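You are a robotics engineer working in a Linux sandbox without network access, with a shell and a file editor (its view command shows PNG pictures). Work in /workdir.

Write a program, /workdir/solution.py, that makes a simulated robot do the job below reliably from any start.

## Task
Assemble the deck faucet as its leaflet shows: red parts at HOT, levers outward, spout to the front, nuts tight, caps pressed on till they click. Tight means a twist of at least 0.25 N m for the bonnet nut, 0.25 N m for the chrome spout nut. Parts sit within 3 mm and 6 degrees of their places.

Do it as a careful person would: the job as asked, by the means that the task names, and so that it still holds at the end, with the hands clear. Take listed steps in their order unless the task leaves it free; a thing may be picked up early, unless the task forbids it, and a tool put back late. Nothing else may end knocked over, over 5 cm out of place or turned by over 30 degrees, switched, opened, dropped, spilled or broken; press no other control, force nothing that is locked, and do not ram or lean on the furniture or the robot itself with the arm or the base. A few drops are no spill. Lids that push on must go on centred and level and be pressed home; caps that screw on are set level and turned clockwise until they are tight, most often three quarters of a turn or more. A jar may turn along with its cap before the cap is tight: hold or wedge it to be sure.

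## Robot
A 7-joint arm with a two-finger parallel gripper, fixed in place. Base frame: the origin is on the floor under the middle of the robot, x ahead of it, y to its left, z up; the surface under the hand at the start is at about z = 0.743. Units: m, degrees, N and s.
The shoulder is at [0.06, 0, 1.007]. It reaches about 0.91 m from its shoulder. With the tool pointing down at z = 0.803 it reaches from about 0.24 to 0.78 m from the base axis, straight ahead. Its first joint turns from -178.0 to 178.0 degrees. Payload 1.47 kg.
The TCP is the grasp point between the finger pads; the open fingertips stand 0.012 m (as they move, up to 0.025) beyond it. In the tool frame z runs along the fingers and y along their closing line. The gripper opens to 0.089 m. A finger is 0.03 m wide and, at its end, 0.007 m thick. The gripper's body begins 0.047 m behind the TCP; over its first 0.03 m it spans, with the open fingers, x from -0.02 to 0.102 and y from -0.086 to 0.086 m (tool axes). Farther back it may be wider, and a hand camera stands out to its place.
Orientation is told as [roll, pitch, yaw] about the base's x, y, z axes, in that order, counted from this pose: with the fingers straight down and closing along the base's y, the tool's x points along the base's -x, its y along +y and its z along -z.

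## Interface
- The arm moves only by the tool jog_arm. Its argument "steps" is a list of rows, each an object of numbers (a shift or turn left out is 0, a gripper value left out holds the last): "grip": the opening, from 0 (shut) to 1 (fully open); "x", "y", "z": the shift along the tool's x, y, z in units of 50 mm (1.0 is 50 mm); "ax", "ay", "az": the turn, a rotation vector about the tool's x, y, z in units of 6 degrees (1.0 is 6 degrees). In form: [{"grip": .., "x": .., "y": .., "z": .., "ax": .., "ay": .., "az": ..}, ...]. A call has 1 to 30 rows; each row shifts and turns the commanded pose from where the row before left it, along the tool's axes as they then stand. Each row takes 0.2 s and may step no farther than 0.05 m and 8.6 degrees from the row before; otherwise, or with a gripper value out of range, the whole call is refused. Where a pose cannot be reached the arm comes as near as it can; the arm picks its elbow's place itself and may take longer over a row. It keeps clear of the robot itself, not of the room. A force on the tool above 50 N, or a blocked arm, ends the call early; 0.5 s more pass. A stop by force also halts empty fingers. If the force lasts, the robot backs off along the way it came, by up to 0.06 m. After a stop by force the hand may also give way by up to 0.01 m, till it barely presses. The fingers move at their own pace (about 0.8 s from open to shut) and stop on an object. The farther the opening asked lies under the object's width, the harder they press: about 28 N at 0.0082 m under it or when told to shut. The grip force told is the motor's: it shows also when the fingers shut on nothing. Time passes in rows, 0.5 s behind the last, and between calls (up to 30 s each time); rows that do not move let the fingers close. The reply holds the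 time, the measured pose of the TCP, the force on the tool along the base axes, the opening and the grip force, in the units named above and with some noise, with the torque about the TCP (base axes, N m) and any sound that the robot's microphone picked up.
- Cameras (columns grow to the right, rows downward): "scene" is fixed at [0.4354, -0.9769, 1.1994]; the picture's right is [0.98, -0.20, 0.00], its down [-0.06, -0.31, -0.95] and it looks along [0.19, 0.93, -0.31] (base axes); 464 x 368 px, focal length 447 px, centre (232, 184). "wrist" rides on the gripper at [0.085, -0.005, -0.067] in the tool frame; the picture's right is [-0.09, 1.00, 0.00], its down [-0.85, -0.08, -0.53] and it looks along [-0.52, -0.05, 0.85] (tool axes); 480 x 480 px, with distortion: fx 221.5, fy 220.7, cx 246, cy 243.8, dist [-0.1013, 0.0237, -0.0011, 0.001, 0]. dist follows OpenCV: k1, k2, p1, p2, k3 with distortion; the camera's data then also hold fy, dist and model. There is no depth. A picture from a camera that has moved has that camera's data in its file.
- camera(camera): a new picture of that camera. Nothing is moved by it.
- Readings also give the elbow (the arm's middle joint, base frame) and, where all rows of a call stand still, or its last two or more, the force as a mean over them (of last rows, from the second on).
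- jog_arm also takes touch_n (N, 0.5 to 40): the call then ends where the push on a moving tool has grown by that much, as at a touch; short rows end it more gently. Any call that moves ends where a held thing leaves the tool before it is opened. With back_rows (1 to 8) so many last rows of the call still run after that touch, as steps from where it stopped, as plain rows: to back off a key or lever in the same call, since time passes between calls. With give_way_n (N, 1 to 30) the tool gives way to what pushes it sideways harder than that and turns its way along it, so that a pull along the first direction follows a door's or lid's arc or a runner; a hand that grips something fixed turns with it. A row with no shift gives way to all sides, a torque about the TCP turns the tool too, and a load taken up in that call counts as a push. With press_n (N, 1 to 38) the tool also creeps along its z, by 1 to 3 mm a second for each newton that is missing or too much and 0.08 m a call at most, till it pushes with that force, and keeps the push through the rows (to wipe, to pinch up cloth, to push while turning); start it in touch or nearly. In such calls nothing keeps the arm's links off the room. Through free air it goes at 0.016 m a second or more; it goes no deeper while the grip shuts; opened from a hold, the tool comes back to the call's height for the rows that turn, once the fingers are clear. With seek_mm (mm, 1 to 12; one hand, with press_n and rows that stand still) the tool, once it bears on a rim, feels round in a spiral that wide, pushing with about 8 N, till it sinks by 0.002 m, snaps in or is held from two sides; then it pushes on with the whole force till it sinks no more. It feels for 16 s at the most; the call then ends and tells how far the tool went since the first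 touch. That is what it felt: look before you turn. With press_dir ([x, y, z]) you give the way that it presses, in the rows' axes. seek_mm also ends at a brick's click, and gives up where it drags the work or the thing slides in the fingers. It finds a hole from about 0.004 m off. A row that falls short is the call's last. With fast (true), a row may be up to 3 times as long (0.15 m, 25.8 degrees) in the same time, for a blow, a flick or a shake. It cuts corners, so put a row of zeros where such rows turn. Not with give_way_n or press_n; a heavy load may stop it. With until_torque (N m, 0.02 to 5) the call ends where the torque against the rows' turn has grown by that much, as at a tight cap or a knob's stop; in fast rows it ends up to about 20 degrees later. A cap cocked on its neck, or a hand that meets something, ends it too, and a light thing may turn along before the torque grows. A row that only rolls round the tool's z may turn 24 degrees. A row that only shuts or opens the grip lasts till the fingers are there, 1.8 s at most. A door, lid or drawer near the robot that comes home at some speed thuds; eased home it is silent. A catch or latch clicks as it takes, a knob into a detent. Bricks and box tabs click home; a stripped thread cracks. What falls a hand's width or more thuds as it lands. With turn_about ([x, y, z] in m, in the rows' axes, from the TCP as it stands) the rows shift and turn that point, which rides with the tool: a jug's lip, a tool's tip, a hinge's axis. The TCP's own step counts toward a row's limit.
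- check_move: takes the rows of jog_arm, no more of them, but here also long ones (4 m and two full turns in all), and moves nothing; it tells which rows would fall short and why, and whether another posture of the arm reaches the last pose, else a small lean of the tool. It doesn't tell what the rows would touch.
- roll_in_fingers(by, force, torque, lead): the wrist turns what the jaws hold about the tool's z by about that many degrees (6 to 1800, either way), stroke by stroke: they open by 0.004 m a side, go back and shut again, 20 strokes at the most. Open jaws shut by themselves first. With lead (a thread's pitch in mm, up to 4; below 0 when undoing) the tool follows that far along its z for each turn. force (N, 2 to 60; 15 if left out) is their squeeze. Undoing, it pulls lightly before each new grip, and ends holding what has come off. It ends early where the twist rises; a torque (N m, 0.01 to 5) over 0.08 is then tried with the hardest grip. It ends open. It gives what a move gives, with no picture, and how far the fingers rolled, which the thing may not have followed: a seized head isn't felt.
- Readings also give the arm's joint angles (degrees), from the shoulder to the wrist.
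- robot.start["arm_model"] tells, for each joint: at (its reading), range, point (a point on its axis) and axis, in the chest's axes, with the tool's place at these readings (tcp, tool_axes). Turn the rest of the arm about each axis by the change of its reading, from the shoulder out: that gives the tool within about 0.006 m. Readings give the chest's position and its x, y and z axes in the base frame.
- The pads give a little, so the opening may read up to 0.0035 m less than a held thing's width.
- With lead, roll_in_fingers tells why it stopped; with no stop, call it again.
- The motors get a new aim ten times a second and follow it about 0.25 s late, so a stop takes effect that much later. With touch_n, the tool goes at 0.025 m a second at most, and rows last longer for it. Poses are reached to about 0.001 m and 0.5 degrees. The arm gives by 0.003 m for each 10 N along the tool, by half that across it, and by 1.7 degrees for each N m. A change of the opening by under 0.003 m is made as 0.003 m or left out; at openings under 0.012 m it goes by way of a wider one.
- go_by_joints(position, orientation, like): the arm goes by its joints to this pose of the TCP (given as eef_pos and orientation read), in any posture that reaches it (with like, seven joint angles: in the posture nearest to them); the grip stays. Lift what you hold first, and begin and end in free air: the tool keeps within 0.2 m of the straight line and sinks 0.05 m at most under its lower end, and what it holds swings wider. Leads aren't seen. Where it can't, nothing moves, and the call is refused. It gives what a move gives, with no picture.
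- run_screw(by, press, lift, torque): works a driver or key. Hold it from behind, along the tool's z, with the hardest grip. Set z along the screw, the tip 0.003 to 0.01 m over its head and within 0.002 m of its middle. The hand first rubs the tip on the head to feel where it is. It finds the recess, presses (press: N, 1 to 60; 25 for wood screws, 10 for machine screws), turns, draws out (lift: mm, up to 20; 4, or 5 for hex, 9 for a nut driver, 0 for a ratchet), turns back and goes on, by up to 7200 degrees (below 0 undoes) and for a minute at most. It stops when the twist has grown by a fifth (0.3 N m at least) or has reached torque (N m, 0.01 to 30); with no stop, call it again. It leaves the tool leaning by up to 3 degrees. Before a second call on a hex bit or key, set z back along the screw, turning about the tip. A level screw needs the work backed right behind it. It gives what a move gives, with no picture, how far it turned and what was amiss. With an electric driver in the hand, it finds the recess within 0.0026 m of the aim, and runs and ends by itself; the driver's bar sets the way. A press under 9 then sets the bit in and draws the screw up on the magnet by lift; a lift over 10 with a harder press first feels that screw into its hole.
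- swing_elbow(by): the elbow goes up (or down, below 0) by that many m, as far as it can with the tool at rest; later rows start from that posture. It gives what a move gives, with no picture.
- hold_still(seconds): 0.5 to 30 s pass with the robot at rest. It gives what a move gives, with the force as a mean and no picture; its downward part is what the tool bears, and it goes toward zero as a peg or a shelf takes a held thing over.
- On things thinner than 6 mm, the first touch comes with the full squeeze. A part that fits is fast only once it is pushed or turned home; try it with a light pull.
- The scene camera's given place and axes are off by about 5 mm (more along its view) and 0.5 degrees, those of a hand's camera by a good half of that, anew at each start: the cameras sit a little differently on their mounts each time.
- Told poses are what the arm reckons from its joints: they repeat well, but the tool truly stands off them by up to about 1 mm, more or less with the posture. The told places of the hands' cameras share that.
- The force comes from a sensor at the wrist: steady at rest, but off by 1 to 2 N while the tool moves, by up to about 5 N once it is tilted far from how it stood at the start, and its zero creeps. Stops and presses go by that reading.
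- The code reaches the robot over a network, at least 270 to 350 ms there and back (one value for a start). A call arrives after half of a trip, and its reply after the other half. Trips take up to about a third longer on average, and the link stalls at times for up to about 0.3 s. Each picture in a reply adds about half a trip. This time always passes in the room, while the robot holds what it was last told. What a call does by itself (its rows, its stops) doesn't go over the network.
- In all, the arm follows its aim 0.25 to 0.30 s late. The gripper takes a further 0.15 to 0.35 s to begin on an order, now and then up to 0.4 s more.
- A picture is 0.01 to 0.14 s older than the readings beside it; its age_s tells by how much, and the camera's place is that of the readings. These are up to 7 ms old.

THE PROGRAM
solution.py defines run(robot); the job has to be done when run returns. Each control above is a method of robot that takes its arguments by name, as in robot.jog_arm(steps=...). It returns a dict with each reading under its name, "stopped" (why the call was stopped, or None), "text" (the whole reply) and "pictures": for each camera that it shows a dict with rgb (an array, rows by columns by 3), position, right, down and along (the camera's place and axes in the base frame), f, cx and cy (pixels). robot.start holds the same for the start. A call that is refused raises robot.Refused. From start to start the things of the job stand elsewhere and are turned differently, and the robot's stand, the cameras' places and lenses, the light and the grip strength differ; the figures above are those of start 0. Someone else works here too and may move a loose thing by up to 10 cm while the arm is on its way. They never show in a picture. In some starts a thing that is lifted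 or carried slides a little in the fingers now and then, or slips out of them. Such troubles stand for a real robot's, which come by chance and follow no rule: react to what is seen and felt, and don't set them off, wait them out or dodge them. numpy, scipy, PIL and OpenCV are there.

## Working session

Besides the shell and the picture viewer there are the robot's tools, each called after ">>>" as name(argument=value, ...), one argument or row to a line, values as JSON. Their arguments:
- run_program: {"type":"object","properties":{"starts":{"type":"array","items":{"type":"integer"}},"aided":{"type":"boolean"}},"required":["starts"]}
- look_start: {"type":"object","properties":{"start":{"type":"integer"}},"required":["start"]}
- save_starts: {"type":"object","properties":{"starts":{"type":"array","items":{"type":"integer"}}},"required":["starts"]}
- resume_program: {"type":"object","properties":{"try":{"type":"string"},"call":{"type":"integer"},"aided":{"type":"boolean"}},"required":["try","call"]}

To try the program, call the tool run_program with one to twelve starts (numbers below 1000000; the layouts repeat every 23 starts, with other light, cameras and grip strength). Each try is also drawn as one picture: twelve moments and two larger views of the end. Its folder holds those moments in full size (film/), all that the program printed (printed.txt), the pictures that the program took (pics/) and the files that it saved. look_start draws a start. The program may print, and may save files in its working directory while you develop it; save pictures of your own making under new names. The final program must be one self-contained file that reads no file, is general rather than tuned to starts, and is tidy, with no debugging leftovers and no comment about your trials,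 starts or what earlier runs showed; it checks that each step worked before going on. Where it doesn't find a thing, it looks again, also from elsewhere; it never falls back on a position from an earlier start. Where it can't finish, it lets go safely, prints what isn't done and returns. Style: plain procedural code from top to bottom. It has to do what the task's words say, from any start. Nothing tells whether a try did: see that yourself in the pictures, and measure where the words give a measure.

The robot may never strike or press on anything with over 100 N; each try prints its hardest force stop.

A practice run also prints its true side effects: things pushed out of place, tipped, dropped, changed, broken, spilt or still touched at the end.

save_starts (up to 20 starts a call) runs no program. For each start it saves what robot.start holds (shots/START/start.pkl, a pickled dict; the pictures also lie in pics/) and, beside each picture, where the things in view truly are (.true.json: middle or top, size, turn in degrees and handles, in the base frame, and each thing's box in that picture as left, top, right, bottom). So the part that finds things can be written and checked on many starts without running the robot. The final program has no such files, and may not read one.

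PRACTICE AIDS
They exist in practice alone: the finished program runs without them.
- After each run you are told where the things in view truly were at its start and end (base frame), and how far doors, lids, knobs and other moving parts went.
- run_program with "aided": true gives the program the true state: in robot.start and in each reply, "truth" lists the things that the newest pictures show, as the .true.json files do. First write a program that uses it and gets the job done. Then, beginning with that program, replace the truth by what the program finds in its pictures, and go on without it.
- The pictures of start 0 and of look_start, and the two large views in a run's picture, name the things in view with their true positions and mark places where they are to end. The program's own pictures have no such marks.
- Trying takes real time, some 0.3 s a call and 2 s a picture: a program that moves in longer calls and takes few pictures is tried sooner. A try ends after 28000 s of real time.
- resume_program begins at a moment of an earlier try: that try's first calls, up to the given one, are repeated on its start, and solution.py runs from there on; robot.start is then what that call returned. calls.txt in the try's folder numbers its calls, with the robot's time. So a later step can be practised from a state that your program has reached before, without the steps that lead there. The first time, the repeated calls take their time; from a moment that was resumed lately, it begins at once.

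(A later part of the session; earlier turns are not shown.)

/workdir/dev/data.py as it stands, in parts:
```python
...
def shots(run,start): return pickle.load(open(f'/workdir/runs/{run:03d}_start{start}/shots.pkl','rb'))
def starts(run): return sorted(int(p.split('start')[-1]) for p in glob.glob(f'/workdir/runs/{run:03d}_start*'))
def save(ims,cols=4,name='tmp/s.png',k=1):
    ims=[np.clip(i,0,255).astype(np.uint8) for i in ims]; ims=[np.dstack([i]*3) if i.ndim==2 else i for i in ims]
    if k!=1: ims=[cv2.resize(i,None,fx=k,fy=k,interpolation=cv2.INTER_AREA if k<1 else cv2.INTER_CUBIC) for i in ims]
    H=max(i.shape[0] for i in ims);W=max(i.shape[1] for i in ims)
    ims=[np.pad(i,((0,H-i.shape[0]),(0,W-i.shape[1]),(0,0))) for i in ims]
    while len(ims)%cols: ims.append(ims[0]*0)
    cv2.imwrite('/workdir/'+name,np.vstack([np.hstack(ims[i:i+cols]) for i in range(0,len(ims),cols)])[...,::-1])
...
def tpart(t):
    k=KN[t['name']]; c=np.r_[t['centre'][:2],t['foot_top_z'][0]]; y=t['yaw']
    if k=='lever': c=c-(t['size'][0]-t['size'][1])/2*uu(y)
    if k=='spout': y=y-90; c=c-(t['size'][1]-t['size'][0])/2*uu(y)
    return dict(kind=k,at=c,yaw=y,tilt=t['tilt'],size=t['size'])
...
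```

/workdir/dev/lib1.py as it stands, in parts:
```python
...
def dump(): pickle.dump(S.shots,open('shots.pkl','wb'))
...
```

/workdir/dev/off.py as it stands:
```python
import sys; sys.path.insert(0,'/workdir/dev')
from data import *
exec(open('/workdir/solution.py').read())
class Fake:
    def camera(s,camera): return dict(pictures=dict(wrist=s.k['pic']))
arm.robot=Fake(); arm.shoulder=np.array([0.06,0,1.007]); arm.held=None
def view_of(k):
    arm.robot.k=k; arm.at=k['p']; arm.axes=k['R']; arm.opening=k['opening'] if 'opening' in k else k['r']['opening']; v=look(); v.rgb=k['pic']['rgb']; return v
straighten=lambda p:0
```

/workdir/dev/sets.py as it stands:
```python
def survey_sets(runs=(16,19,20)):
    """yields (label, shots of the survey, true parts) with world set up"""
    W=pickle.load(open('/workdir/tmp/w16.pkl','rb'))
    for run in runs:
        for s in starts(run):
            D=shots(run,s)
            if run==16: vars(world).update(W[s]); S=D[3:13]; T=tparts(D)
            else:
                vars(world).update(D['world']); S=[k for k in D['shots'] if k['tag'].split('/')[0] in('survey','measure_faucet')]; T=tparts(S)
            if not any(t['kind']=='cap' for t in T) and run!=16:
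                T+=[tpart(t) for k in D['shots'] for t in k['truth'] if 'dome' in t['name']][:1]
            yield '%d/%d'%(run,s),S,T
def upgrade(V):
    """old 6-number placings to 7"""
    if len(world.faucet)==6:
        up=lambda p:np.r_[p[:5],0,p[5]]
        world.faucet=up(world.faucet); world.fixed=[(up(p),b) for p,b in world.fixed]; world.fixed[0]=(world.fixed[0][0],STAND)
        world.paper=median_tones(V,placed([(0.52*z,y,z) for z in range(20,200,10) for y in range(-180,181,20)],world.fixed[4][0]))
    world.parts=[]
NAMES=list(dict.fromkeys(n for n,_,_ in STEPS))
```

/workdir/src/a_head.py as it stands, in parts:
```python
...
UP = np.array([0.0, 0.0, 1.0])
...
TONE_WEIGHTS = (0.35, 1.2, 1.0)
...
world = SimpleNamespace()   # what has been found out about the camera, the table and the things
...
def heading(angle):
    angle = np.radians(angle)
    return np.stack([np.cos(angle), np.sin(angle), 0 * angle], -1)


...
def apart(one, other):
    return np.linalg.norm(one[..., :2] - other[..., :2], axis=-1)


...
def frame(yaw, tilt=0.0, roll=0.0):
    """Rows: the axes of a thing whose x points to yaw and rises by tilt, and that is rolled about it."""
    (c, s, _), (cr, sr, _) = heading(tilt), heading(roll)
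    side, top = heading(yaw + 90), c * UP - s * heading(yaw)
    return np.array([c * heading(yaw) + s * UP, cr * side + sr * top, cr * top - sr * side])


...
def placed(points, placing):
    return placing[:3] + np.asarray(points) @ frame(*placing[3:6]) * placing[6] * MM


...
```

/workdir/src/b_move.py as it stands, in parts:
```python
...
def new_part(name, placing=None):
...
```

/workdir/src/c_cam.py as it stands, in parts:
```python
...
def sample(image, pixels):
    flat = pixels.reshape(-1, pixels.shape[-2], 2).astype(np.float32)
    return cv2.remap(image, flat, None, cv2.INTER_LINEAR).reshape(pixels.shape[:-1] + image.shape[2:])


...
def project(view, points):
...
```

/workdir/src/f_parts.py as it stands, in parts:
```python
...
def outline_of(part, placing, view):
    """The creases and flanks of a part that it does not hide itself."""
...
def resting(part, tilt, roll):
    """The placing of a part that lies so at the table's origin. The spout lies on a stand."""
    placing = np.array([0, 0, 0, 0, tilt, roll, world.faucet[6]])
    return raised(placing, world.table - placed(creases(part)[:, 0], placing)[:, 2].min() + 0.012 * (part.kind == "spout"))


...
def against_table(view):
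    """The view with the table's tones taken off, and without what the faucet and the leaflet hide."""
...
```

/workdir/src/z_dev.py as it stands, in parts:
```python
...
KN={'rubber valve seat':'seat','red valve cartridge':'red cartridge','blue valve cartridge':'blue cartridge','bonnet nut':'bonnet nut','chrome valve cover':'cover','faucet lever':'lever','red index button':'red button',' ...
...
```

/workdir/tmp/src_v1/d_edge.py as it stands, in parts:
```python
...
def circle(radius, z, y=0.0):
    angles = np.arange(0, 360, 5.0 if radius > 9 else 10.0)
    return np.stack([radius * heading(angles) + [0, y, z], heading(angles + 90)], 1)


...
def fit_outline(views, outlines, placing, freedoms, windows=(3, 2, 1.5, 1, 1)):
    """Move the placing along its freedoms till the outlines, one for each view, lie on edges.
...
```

View /workdir/tmp/s.png

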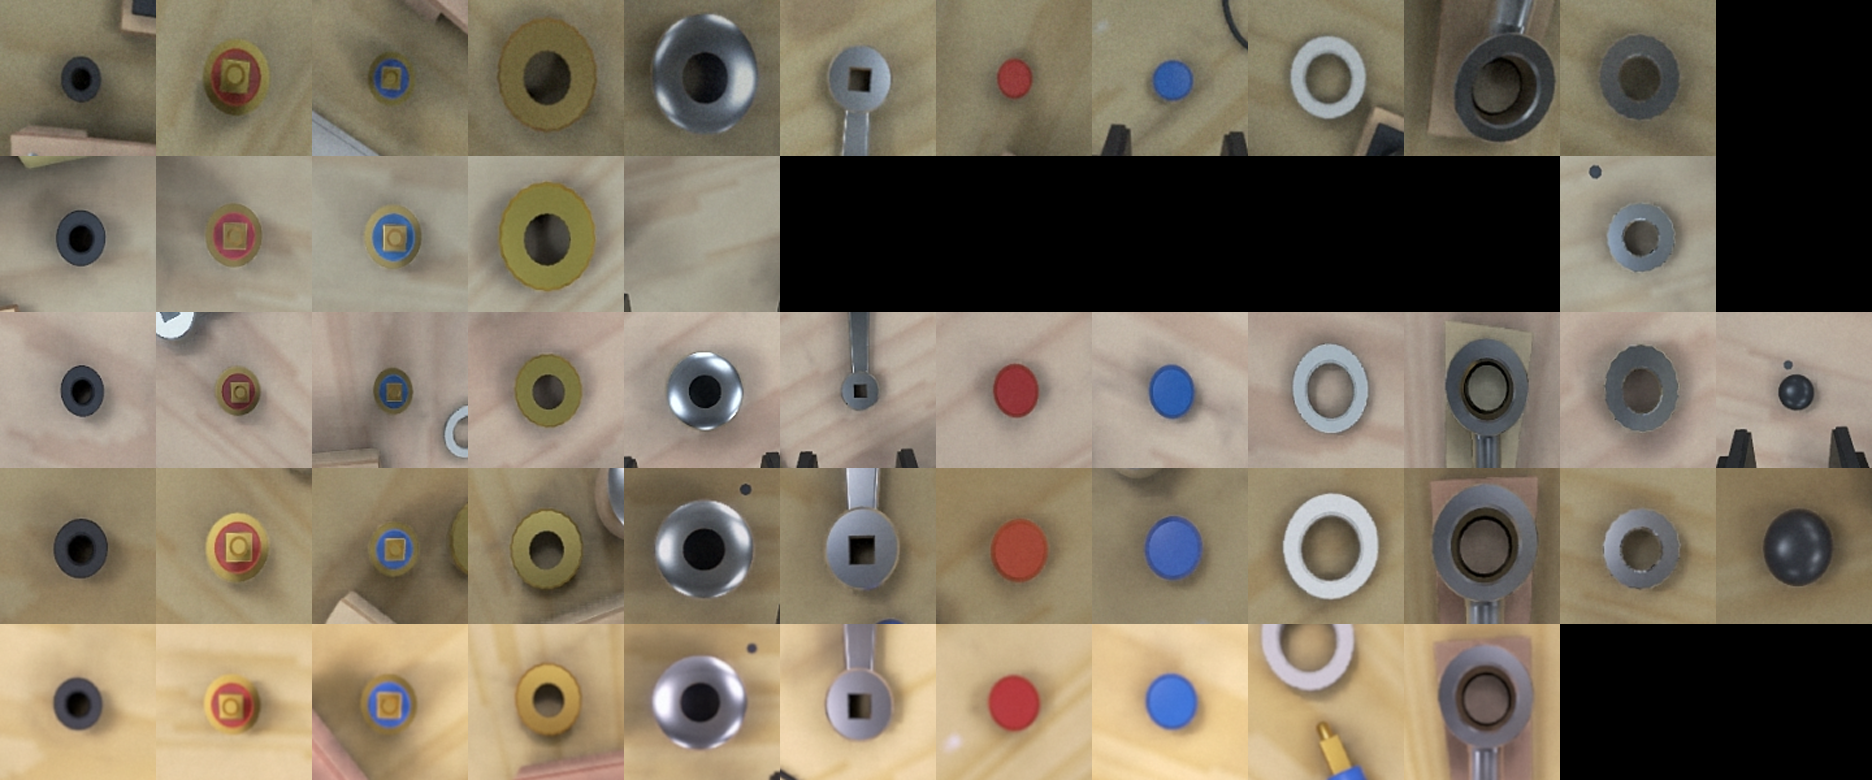

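```bash
cd /workdir && cat > dev/closeset.py <<'E'
def close_sets(runs=(19,20),tag='look_down_on'):
    for run in runs:
        for s in starts(run):
            D=shots(run,s); vars(world).update(D['world']); S=[k for k in D['shots'] if k['tag'].split('/')[0] in('survey','measure_faucet')]
            upgrade([view_of(k) for k in S])
            for i,k in enumerate(D['shots']):
                if tag in k['tag']: yield '%d/%d/%d'%(run,s,i),k,D['shots'][i+1:]
def draw(v,o,pl,im,k=1,off=(0,0),c=(0,255,0)):
    for x,y in (project(v,placed(o[:,0],pl))-off+.5)*k-.5: cv2.circle(im,(int(round(x)),int(round(y))),1,c,-1)
    return im
def crop(v,p,h=50,k=3):
    c=project(v,p[:3]).astype(int); im=np.pad(v.rgb,((300,300),(300,300),(0,0)))[c[1]+300-h:c[1]+300+h,c[0]+300-h:c[0]+300+h]
    return cv2.resize(im,None,fx=k,fy=k,interpolation=cv2.INTER_CUBIC),c-h
E
cat > tmp/a.py <<'E'
exec(open('dev/off.py').read()); exec(open('dev/sets.py').read()); exec(open('dev/closeset.py').read())
R={}; ims={}
for lab,k,rest in close_sets():
    T=[tpart(t) for t in k['truth'] if KN.get(t['name'])==k['part'][0]]; T=[t for t in T if apart(t['at'],k['part'][1])<.005 and t['tilt']<5]
    if not T: continue
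    t=T[0]; v=view_of(k); p=new_part(t['kind']); tr=np.r_[t['at'],t['yaw'],0,0,world.faucet[6]]
    pl=resting(p,0,0); dz=tr[2]-pl[2]; pl[:2]=tr[:2]+np.random.randn(2)*.0005; pl[3]=tr[3]+(1 if p.bars else 0)
    o=outline_of(p,pl,v); f,q=fit_outline([v],[o],pl,np.diag([.003,.003,0,5,0,0,0]),(2,1.5,1,1))
    R.setdefault(p.kind,[]).append(np.r_[(f-tr)[:2]@frame(k['pose'][3])[:2,:2].T*1000,(f-tr)[3],q,dz*1000])
    if lab.startswith(('20/17','20/15')):
        im,off=crop(v,placed((0,0,p.height/2),pl)); ims[(lab[:5],p.kind)]=draw(v,o,f,im,3,off)
for n,r in R.items(): r=np.array(r); print(n,len(r),'mean',r.mean(0).round(2),'sd',r.std(0).round(2),'max',abs(r).max(0).round(2),'qmin',r[:,3].min().round(2))
save(list(ims.values()),5)
E
rm -f tmp/s.png; time python3 tmp/a.py
```

```text
bonnet nut 19 mean [-0.29 -0.18  0.16  0.7  -0.37] sd [0.99 0.9  0.06 0.06 0.77] max [2.16 1.66 0.26 0.84 1.93] qmin 0.59
seat 25 mean [-0.42 -0.03  0.01  0.7  -0.55] sd [0.56 0.87 0.02 0.06 0.9 ] max [1.68 1.66 0.04 0.85 1.93] qmin 0.62
ring 10 mean [-0.38 -0.32 -0.01  0.65 -0.23] sd [0.3  0.83 0.04 0.06 0.65] max [0.98 1.33 0.06 0.78 1.63] qmin 0.59
spout nut 6 mean [-0.58 -0.39  0.06  0.36 -0.42] sd [0.66 0.75 0.01 0.05 0.8 ] max [1.99 1.24 0.08 0.45 1.93] qmin 0.29
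lever 13 mean [ 0.01  0.11  0.4   0.56 -0.41] sd [1.26 0.94 0.82 0.05 0.69] max [2.52 2.24 1.42 0.63 1.63] qmin 0.47
button 11 mean [-0.34 -0.24  0.07  0.59 -0.21] sd [0.53 0.67 0.01 0.07 0.56] max [1.1  1.16 0.08 0.72 1.32] qmin 0.49
cartridge 23 mean [-0.24 -0.13  0.25  0.54 -0.53] sd [0.69 1.13 4.63 0.13 0.85] max [ 1.63  2.45 12.11  0.72  1.93] qmin 0.27
cover 15 mean [ 0.04 -0.18  0.03  0.68 -0.05] sd [0.49 1.36 0.03 0.07 0.87] max [1.02 2.49 0.07 0.8  1.63] qmin 0.49
spout 3 mean [-0.35 -0.93  0.91  0.48  0.72] sd [0.27 0.66 1.   0.02 0.07] max [0.7  1.79 2.22 0.5  0.81] qmin 0.45
cap 1 mean [ 0.77  1.47  0.07  0.79 -1.32] sd [0. 0. 0. 0. 0.] max [0.77 1.47 0.07 0.79 1.32] qmin 0.79
real	0m3.440s
user	0m2.827s
sys	0m0.689s
```

View /workdir/tmp/s.png

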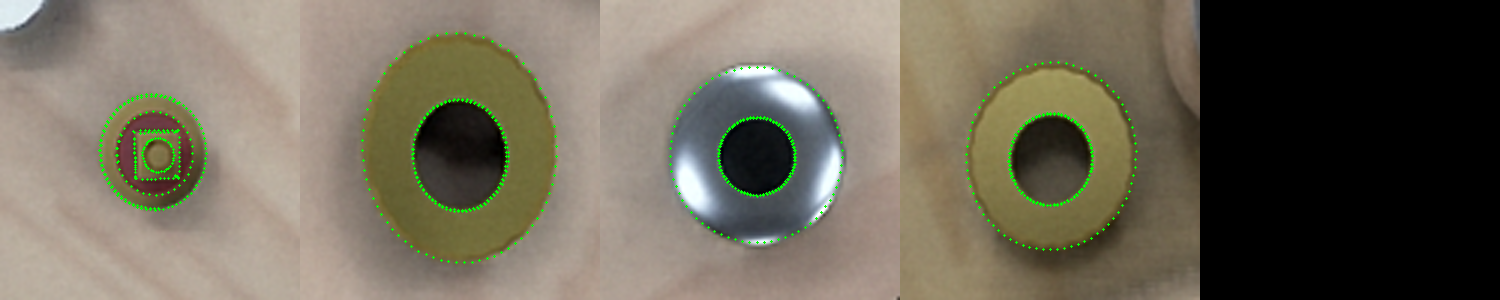

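```bash
cd /workdir && cat > tmp/a.py <<'E'
exec(open('dev/off.py').read()); exec(open('dev/sets.py').read()); exec(open('dev/closeset.py').read())
# radial tone profiles against the table, per name
R={}
for lab,k,rest in close_sets():
    v=view_of(k); p=new_part(k['part'][0]); pl=resting(p,0,0); pl[[0,1,3]]=k['part'][1][[0,1,3]]
    f,q=fit_outline([v],[outline_of(p,pl,v)],pl,np.diag([.003,.003,0,5,0,0,0]),(3,2,1.5,1,1))
    if q<.25: print(lab,p.name,q); continue
    a=against_table(v); rr=np.arange(0,34,2.)
    z=p.height if p.kind!='cartridge' else np.interp(rr,(3,5,6,9,10),(53,47,31,31,20))
    pts=placed(rr[:,None,None]*heading(np.arange(40,321,10.))+(z+0*rr)[:,None,None]*UP,f)
    t=sample(a.tones,project(v,pts)).mean(1)/TONE_WEIGHTS
    R.setdefault(p.name,[]).append((t,world.wood-world.paper,lab))
pickle.dump(R,open('tmp/prof.pkl','wb'))
for n,r in R.items():
    t=np.array([x[0] for x in r]); print(n,len(r)); print(' L',t[:,:,0].mean(0).round(2)); print(' sd',t[:,:,0].std(0).round(2))
ring={'seat':4,'bonnet nut':7,'cover':7,'lever':5,'red button':2,'blue button':2,'ring':7,'spout':7,'spout nut':7,'cap':4,'red cartridge':0}
for n,i in ring.items():
    t=np.array([x[0][i] for x in R[n]]); w=np.array([x[1] for x in R[n]]); print(n,'vs wood',t.mean(0).round(2),t.std(0).round(2),'vs paper',(t+w).mean(0).round(2),(t+w).std(0).round(2))
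E
python3 tmp/a.py
```

```text
19/6/40 blue cartridge 0.017849408934469218
19/6/42 blue cartridge 0.22728736687107257
19/6/44 blue cartridge 0.2489444610260465
19/6/46 blue cartridge 0.15738886900187304
19/13/22 cover 0.02242838408070908
20/18/35 red cartridge 0.24506036490820005
20/19/85 ring 0.079677924115976
20/21/81 blue button 0.13784813125308715
bonnet nut 24
 L [-0.59 -0.63 -0.67 -0.73 -0.82 -0.05 -0.04 -0.07 -0.1  -0.18 -0.14 -0.08 -0.04 -0.02 -0.01  0.    0.01]
 sd [0.28 0.21 0.16 0.14 0.14 0.15 0.14 0.14 0.14 0.12 0.06 0.04 0.04 0.03 0.03 0.03 0.02]
seat 32
 L [-2.06 -2.14 -1.92 -0.76 -0.7  -0.37 -0.11 -0.06 -0.03 -0.02 -0.    0.    0.01  0.01  0.01  0.01  0.01]
 sd [0.27 0.22 0.18 0.11 0.1  0.05 0.03 0.03 0.02 0.02 0.02 0.02 0.03 0.03 0.03 0.04 0.04]
ring 20
 L [ 0.06  0.05  0.01 -0.07 -0.23 -0.34  0.25  0.35  0.33  0.01 -0.12 -0.05  0.    0.03  0.04  0.04  0.03]
 sd [0.06 0.05 0.05 0.05 0.05 0.04 0.12 0.12 0.12 0.08 0.03 0.03 0.03 0.03 0.03 0.03 0.03]
spout nut 11
 L [-0.39 -0.43 -0.49 -0.57 -0.57 -0.16 -0.14 -0.15 -0.16 -0.09 -0.08 -0.04 -0.01  0.    0.02  0.03  0.03]
 sd [0.1  0.09 0.1  0.11 0.08 0.09 0.12 0.13 0.13 0.03 0.03 0.02 0.02 0.02 0.01 0.01 0.01]
lever 21
 L [-1.71 -1.77 -1.43 -0.37 -0.24 -0.24 -0.23 -0.14 -0.13 -0.08 -0.05 -0.02 -0.    0.01  0.02  0.02  0.02]
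 sd [0.58 0.53 0.31 0.21 0.22 0.21 0.2  0.04 0.03 0.03 0.03 0.02 0.02 0.02 0.01 0.01 0.01]
blue button 10
 L [-0.34 -0.33 -0.33 -0.32 -0.33 -0.39 -0.15 -0.09 -0.05 -0.02 -0.01 -0.01 -0.    0.    0.    0.    0.01]
 sd [0.14 0.13 0.13 0.14 0.14 0.1  0.02 0.03 0.02 0.02 0.02 0.02 0.02 0.02 0.02 0.03 0.04]
red cartridge 14
 L [-0.24 -0.35 -0.33 -0.46 -0.49 -0.35 -0.28 -0.14 -0.09 -0.06 -0.04 -0.03 -0.02 -0.01 -0.01 -0.    0.  ]
 sd [0.14 0.12 0.14 0.11 0.11 0.12 0.11 0.06 0.04 0.03 0.03 0.03 0.03 0.02 0.02 0.02 0.02]
blue cartridge 16
 L [-0.25 -0.32 -0.25 -0.34 -0.37 -0.3  -0.3  -0.16 -0.11 -0.08 -0.05 -0.04 -0.03 -0.02 -0.02 -0.01  0.  ]
 sd [0.18 0.13 0.14 0.13 0.12 0.12 0.1  0.05 0.05 0.04 0.04 0.04 0.04 0.04 0.03 0.03 0.03]
cover 20
 L [-1.43 -1.43 -1.43 -1.42 -1.39 -0.45 -0.19 -0.12 -0.05 -0.01  0.04  0.04 -0.08 -0.08 -0.06 -0.04 -0.03]
 sd [0.17 0.18 0.19 0.19 0.2  0.16 0.16 0.14 0.11 0.11 0.12 0.11 0.04 0.03 0.02 0.02 0.02]
red button 9
 L [-0.46 -0.47 -0.47 -0.47 -0.48 -0.5  -0.18 -0.11 -0.06 -0.02  0.    0.01  0.01  0.02  0.02  0.01  0.01]
 sd [0.14 0.14 0.14 0.14 0.13 0.12 0.01 0.01 0.01 0.01 0.01 0.01 0.01 0.01 0.01 0.01 0.01]
spout 9
 L [ 0.05  0.03 -0.04 -0.18 -0.48 -0.72 -0.14 -0.17 -0.19 -0.04 -0.02 -0.04 -0.03 -0.02 -0.    0.01  0.02]
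 sd [0.14 0.14 0.13 0.16 0.14 0.2  0.17 0.16 0.16 0.1  0.06 0.04 0.03 0.02 0.02 0.02 0.02]
cap 7
 L [-0.73 -0.69 -0.62 -0.55 -0.61 -0.79 -0.72 -0.2  -0.13 -0.06 -0.02  0.01  0.03  0.04  0.04  0.04  0.04]
 sd [0.12 0.11 0.12 0.12 0.12 0.11 0.09 0.04 0.03 0.02 0.05 0.05 0.05 0.04 0.05 0.05 0.05]
seat vs wood [-0.7  -0.14 -0.33] [0.1  0.02 0.05] vs paper [-0.85 -0.03 -0.09] [0.08 0.01 0.02]
bonnet nut vs wood [-0.07  0.01  0.3 ] [0.14 0.04 0.08] vs paper [-0.23  0.11  0.54] [0.12 0.03 0.07]
cover vs wood [-0.12 -0.13 -0.3 ] [0.14 0.02 0.05] vs paper [-0.28 -0.03 -0.05] [0.11 0.01 0.01]
lever vs wood [-0.24 -0.12 -0.29] [0.21 0.02 0.05] vs paper [-0.39 -0.02 -0.03] [0.19 0.01 0.03]
red button vs wood [-0.47  0.7   0.19] [0.14 0.08 0.11] vs paper [-0.64  0.79  0.44] [0.08 0.08 0.09]
blue button vs wood [-0.33 -0.5  -0.92] [0.13 0.07 0.06] vs paper [-0.47 -0.4  -0.67] [0.1  0.06 0.05]
ring vs wood [ 0.35 -0.12 -0.27] [0.12 0.02 0.04] vs paper [ 0.19 -0.02 -0.02] [0.09 0.01 0.01]
spout vs wood [-0.17 -0.13 -0.3 ] [0.16 0.02 0.06] vs paper [-0.33 -0.03 -0.04] [0.09 0.01 0.02]
spout nut vs wood [-0.15 -0.12 -0.28] [0.13 0.02 0.05] vs paper [-0.33 -0.02 -0.04] [0.1  0.01 0.03]
cap vs wood [-0.61 -0.15 -0.32] [0.12 0.01 0.06] vs paper [-0.79 -0.03 -0.08] [0.05 0.01 0.02]
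red cartridge vs wood [-0.24  0.03  0.29] [0.14 0.04 0.07] vs paper [-0.37  0.13  0.54] [0.12 0.03 0.07]
```

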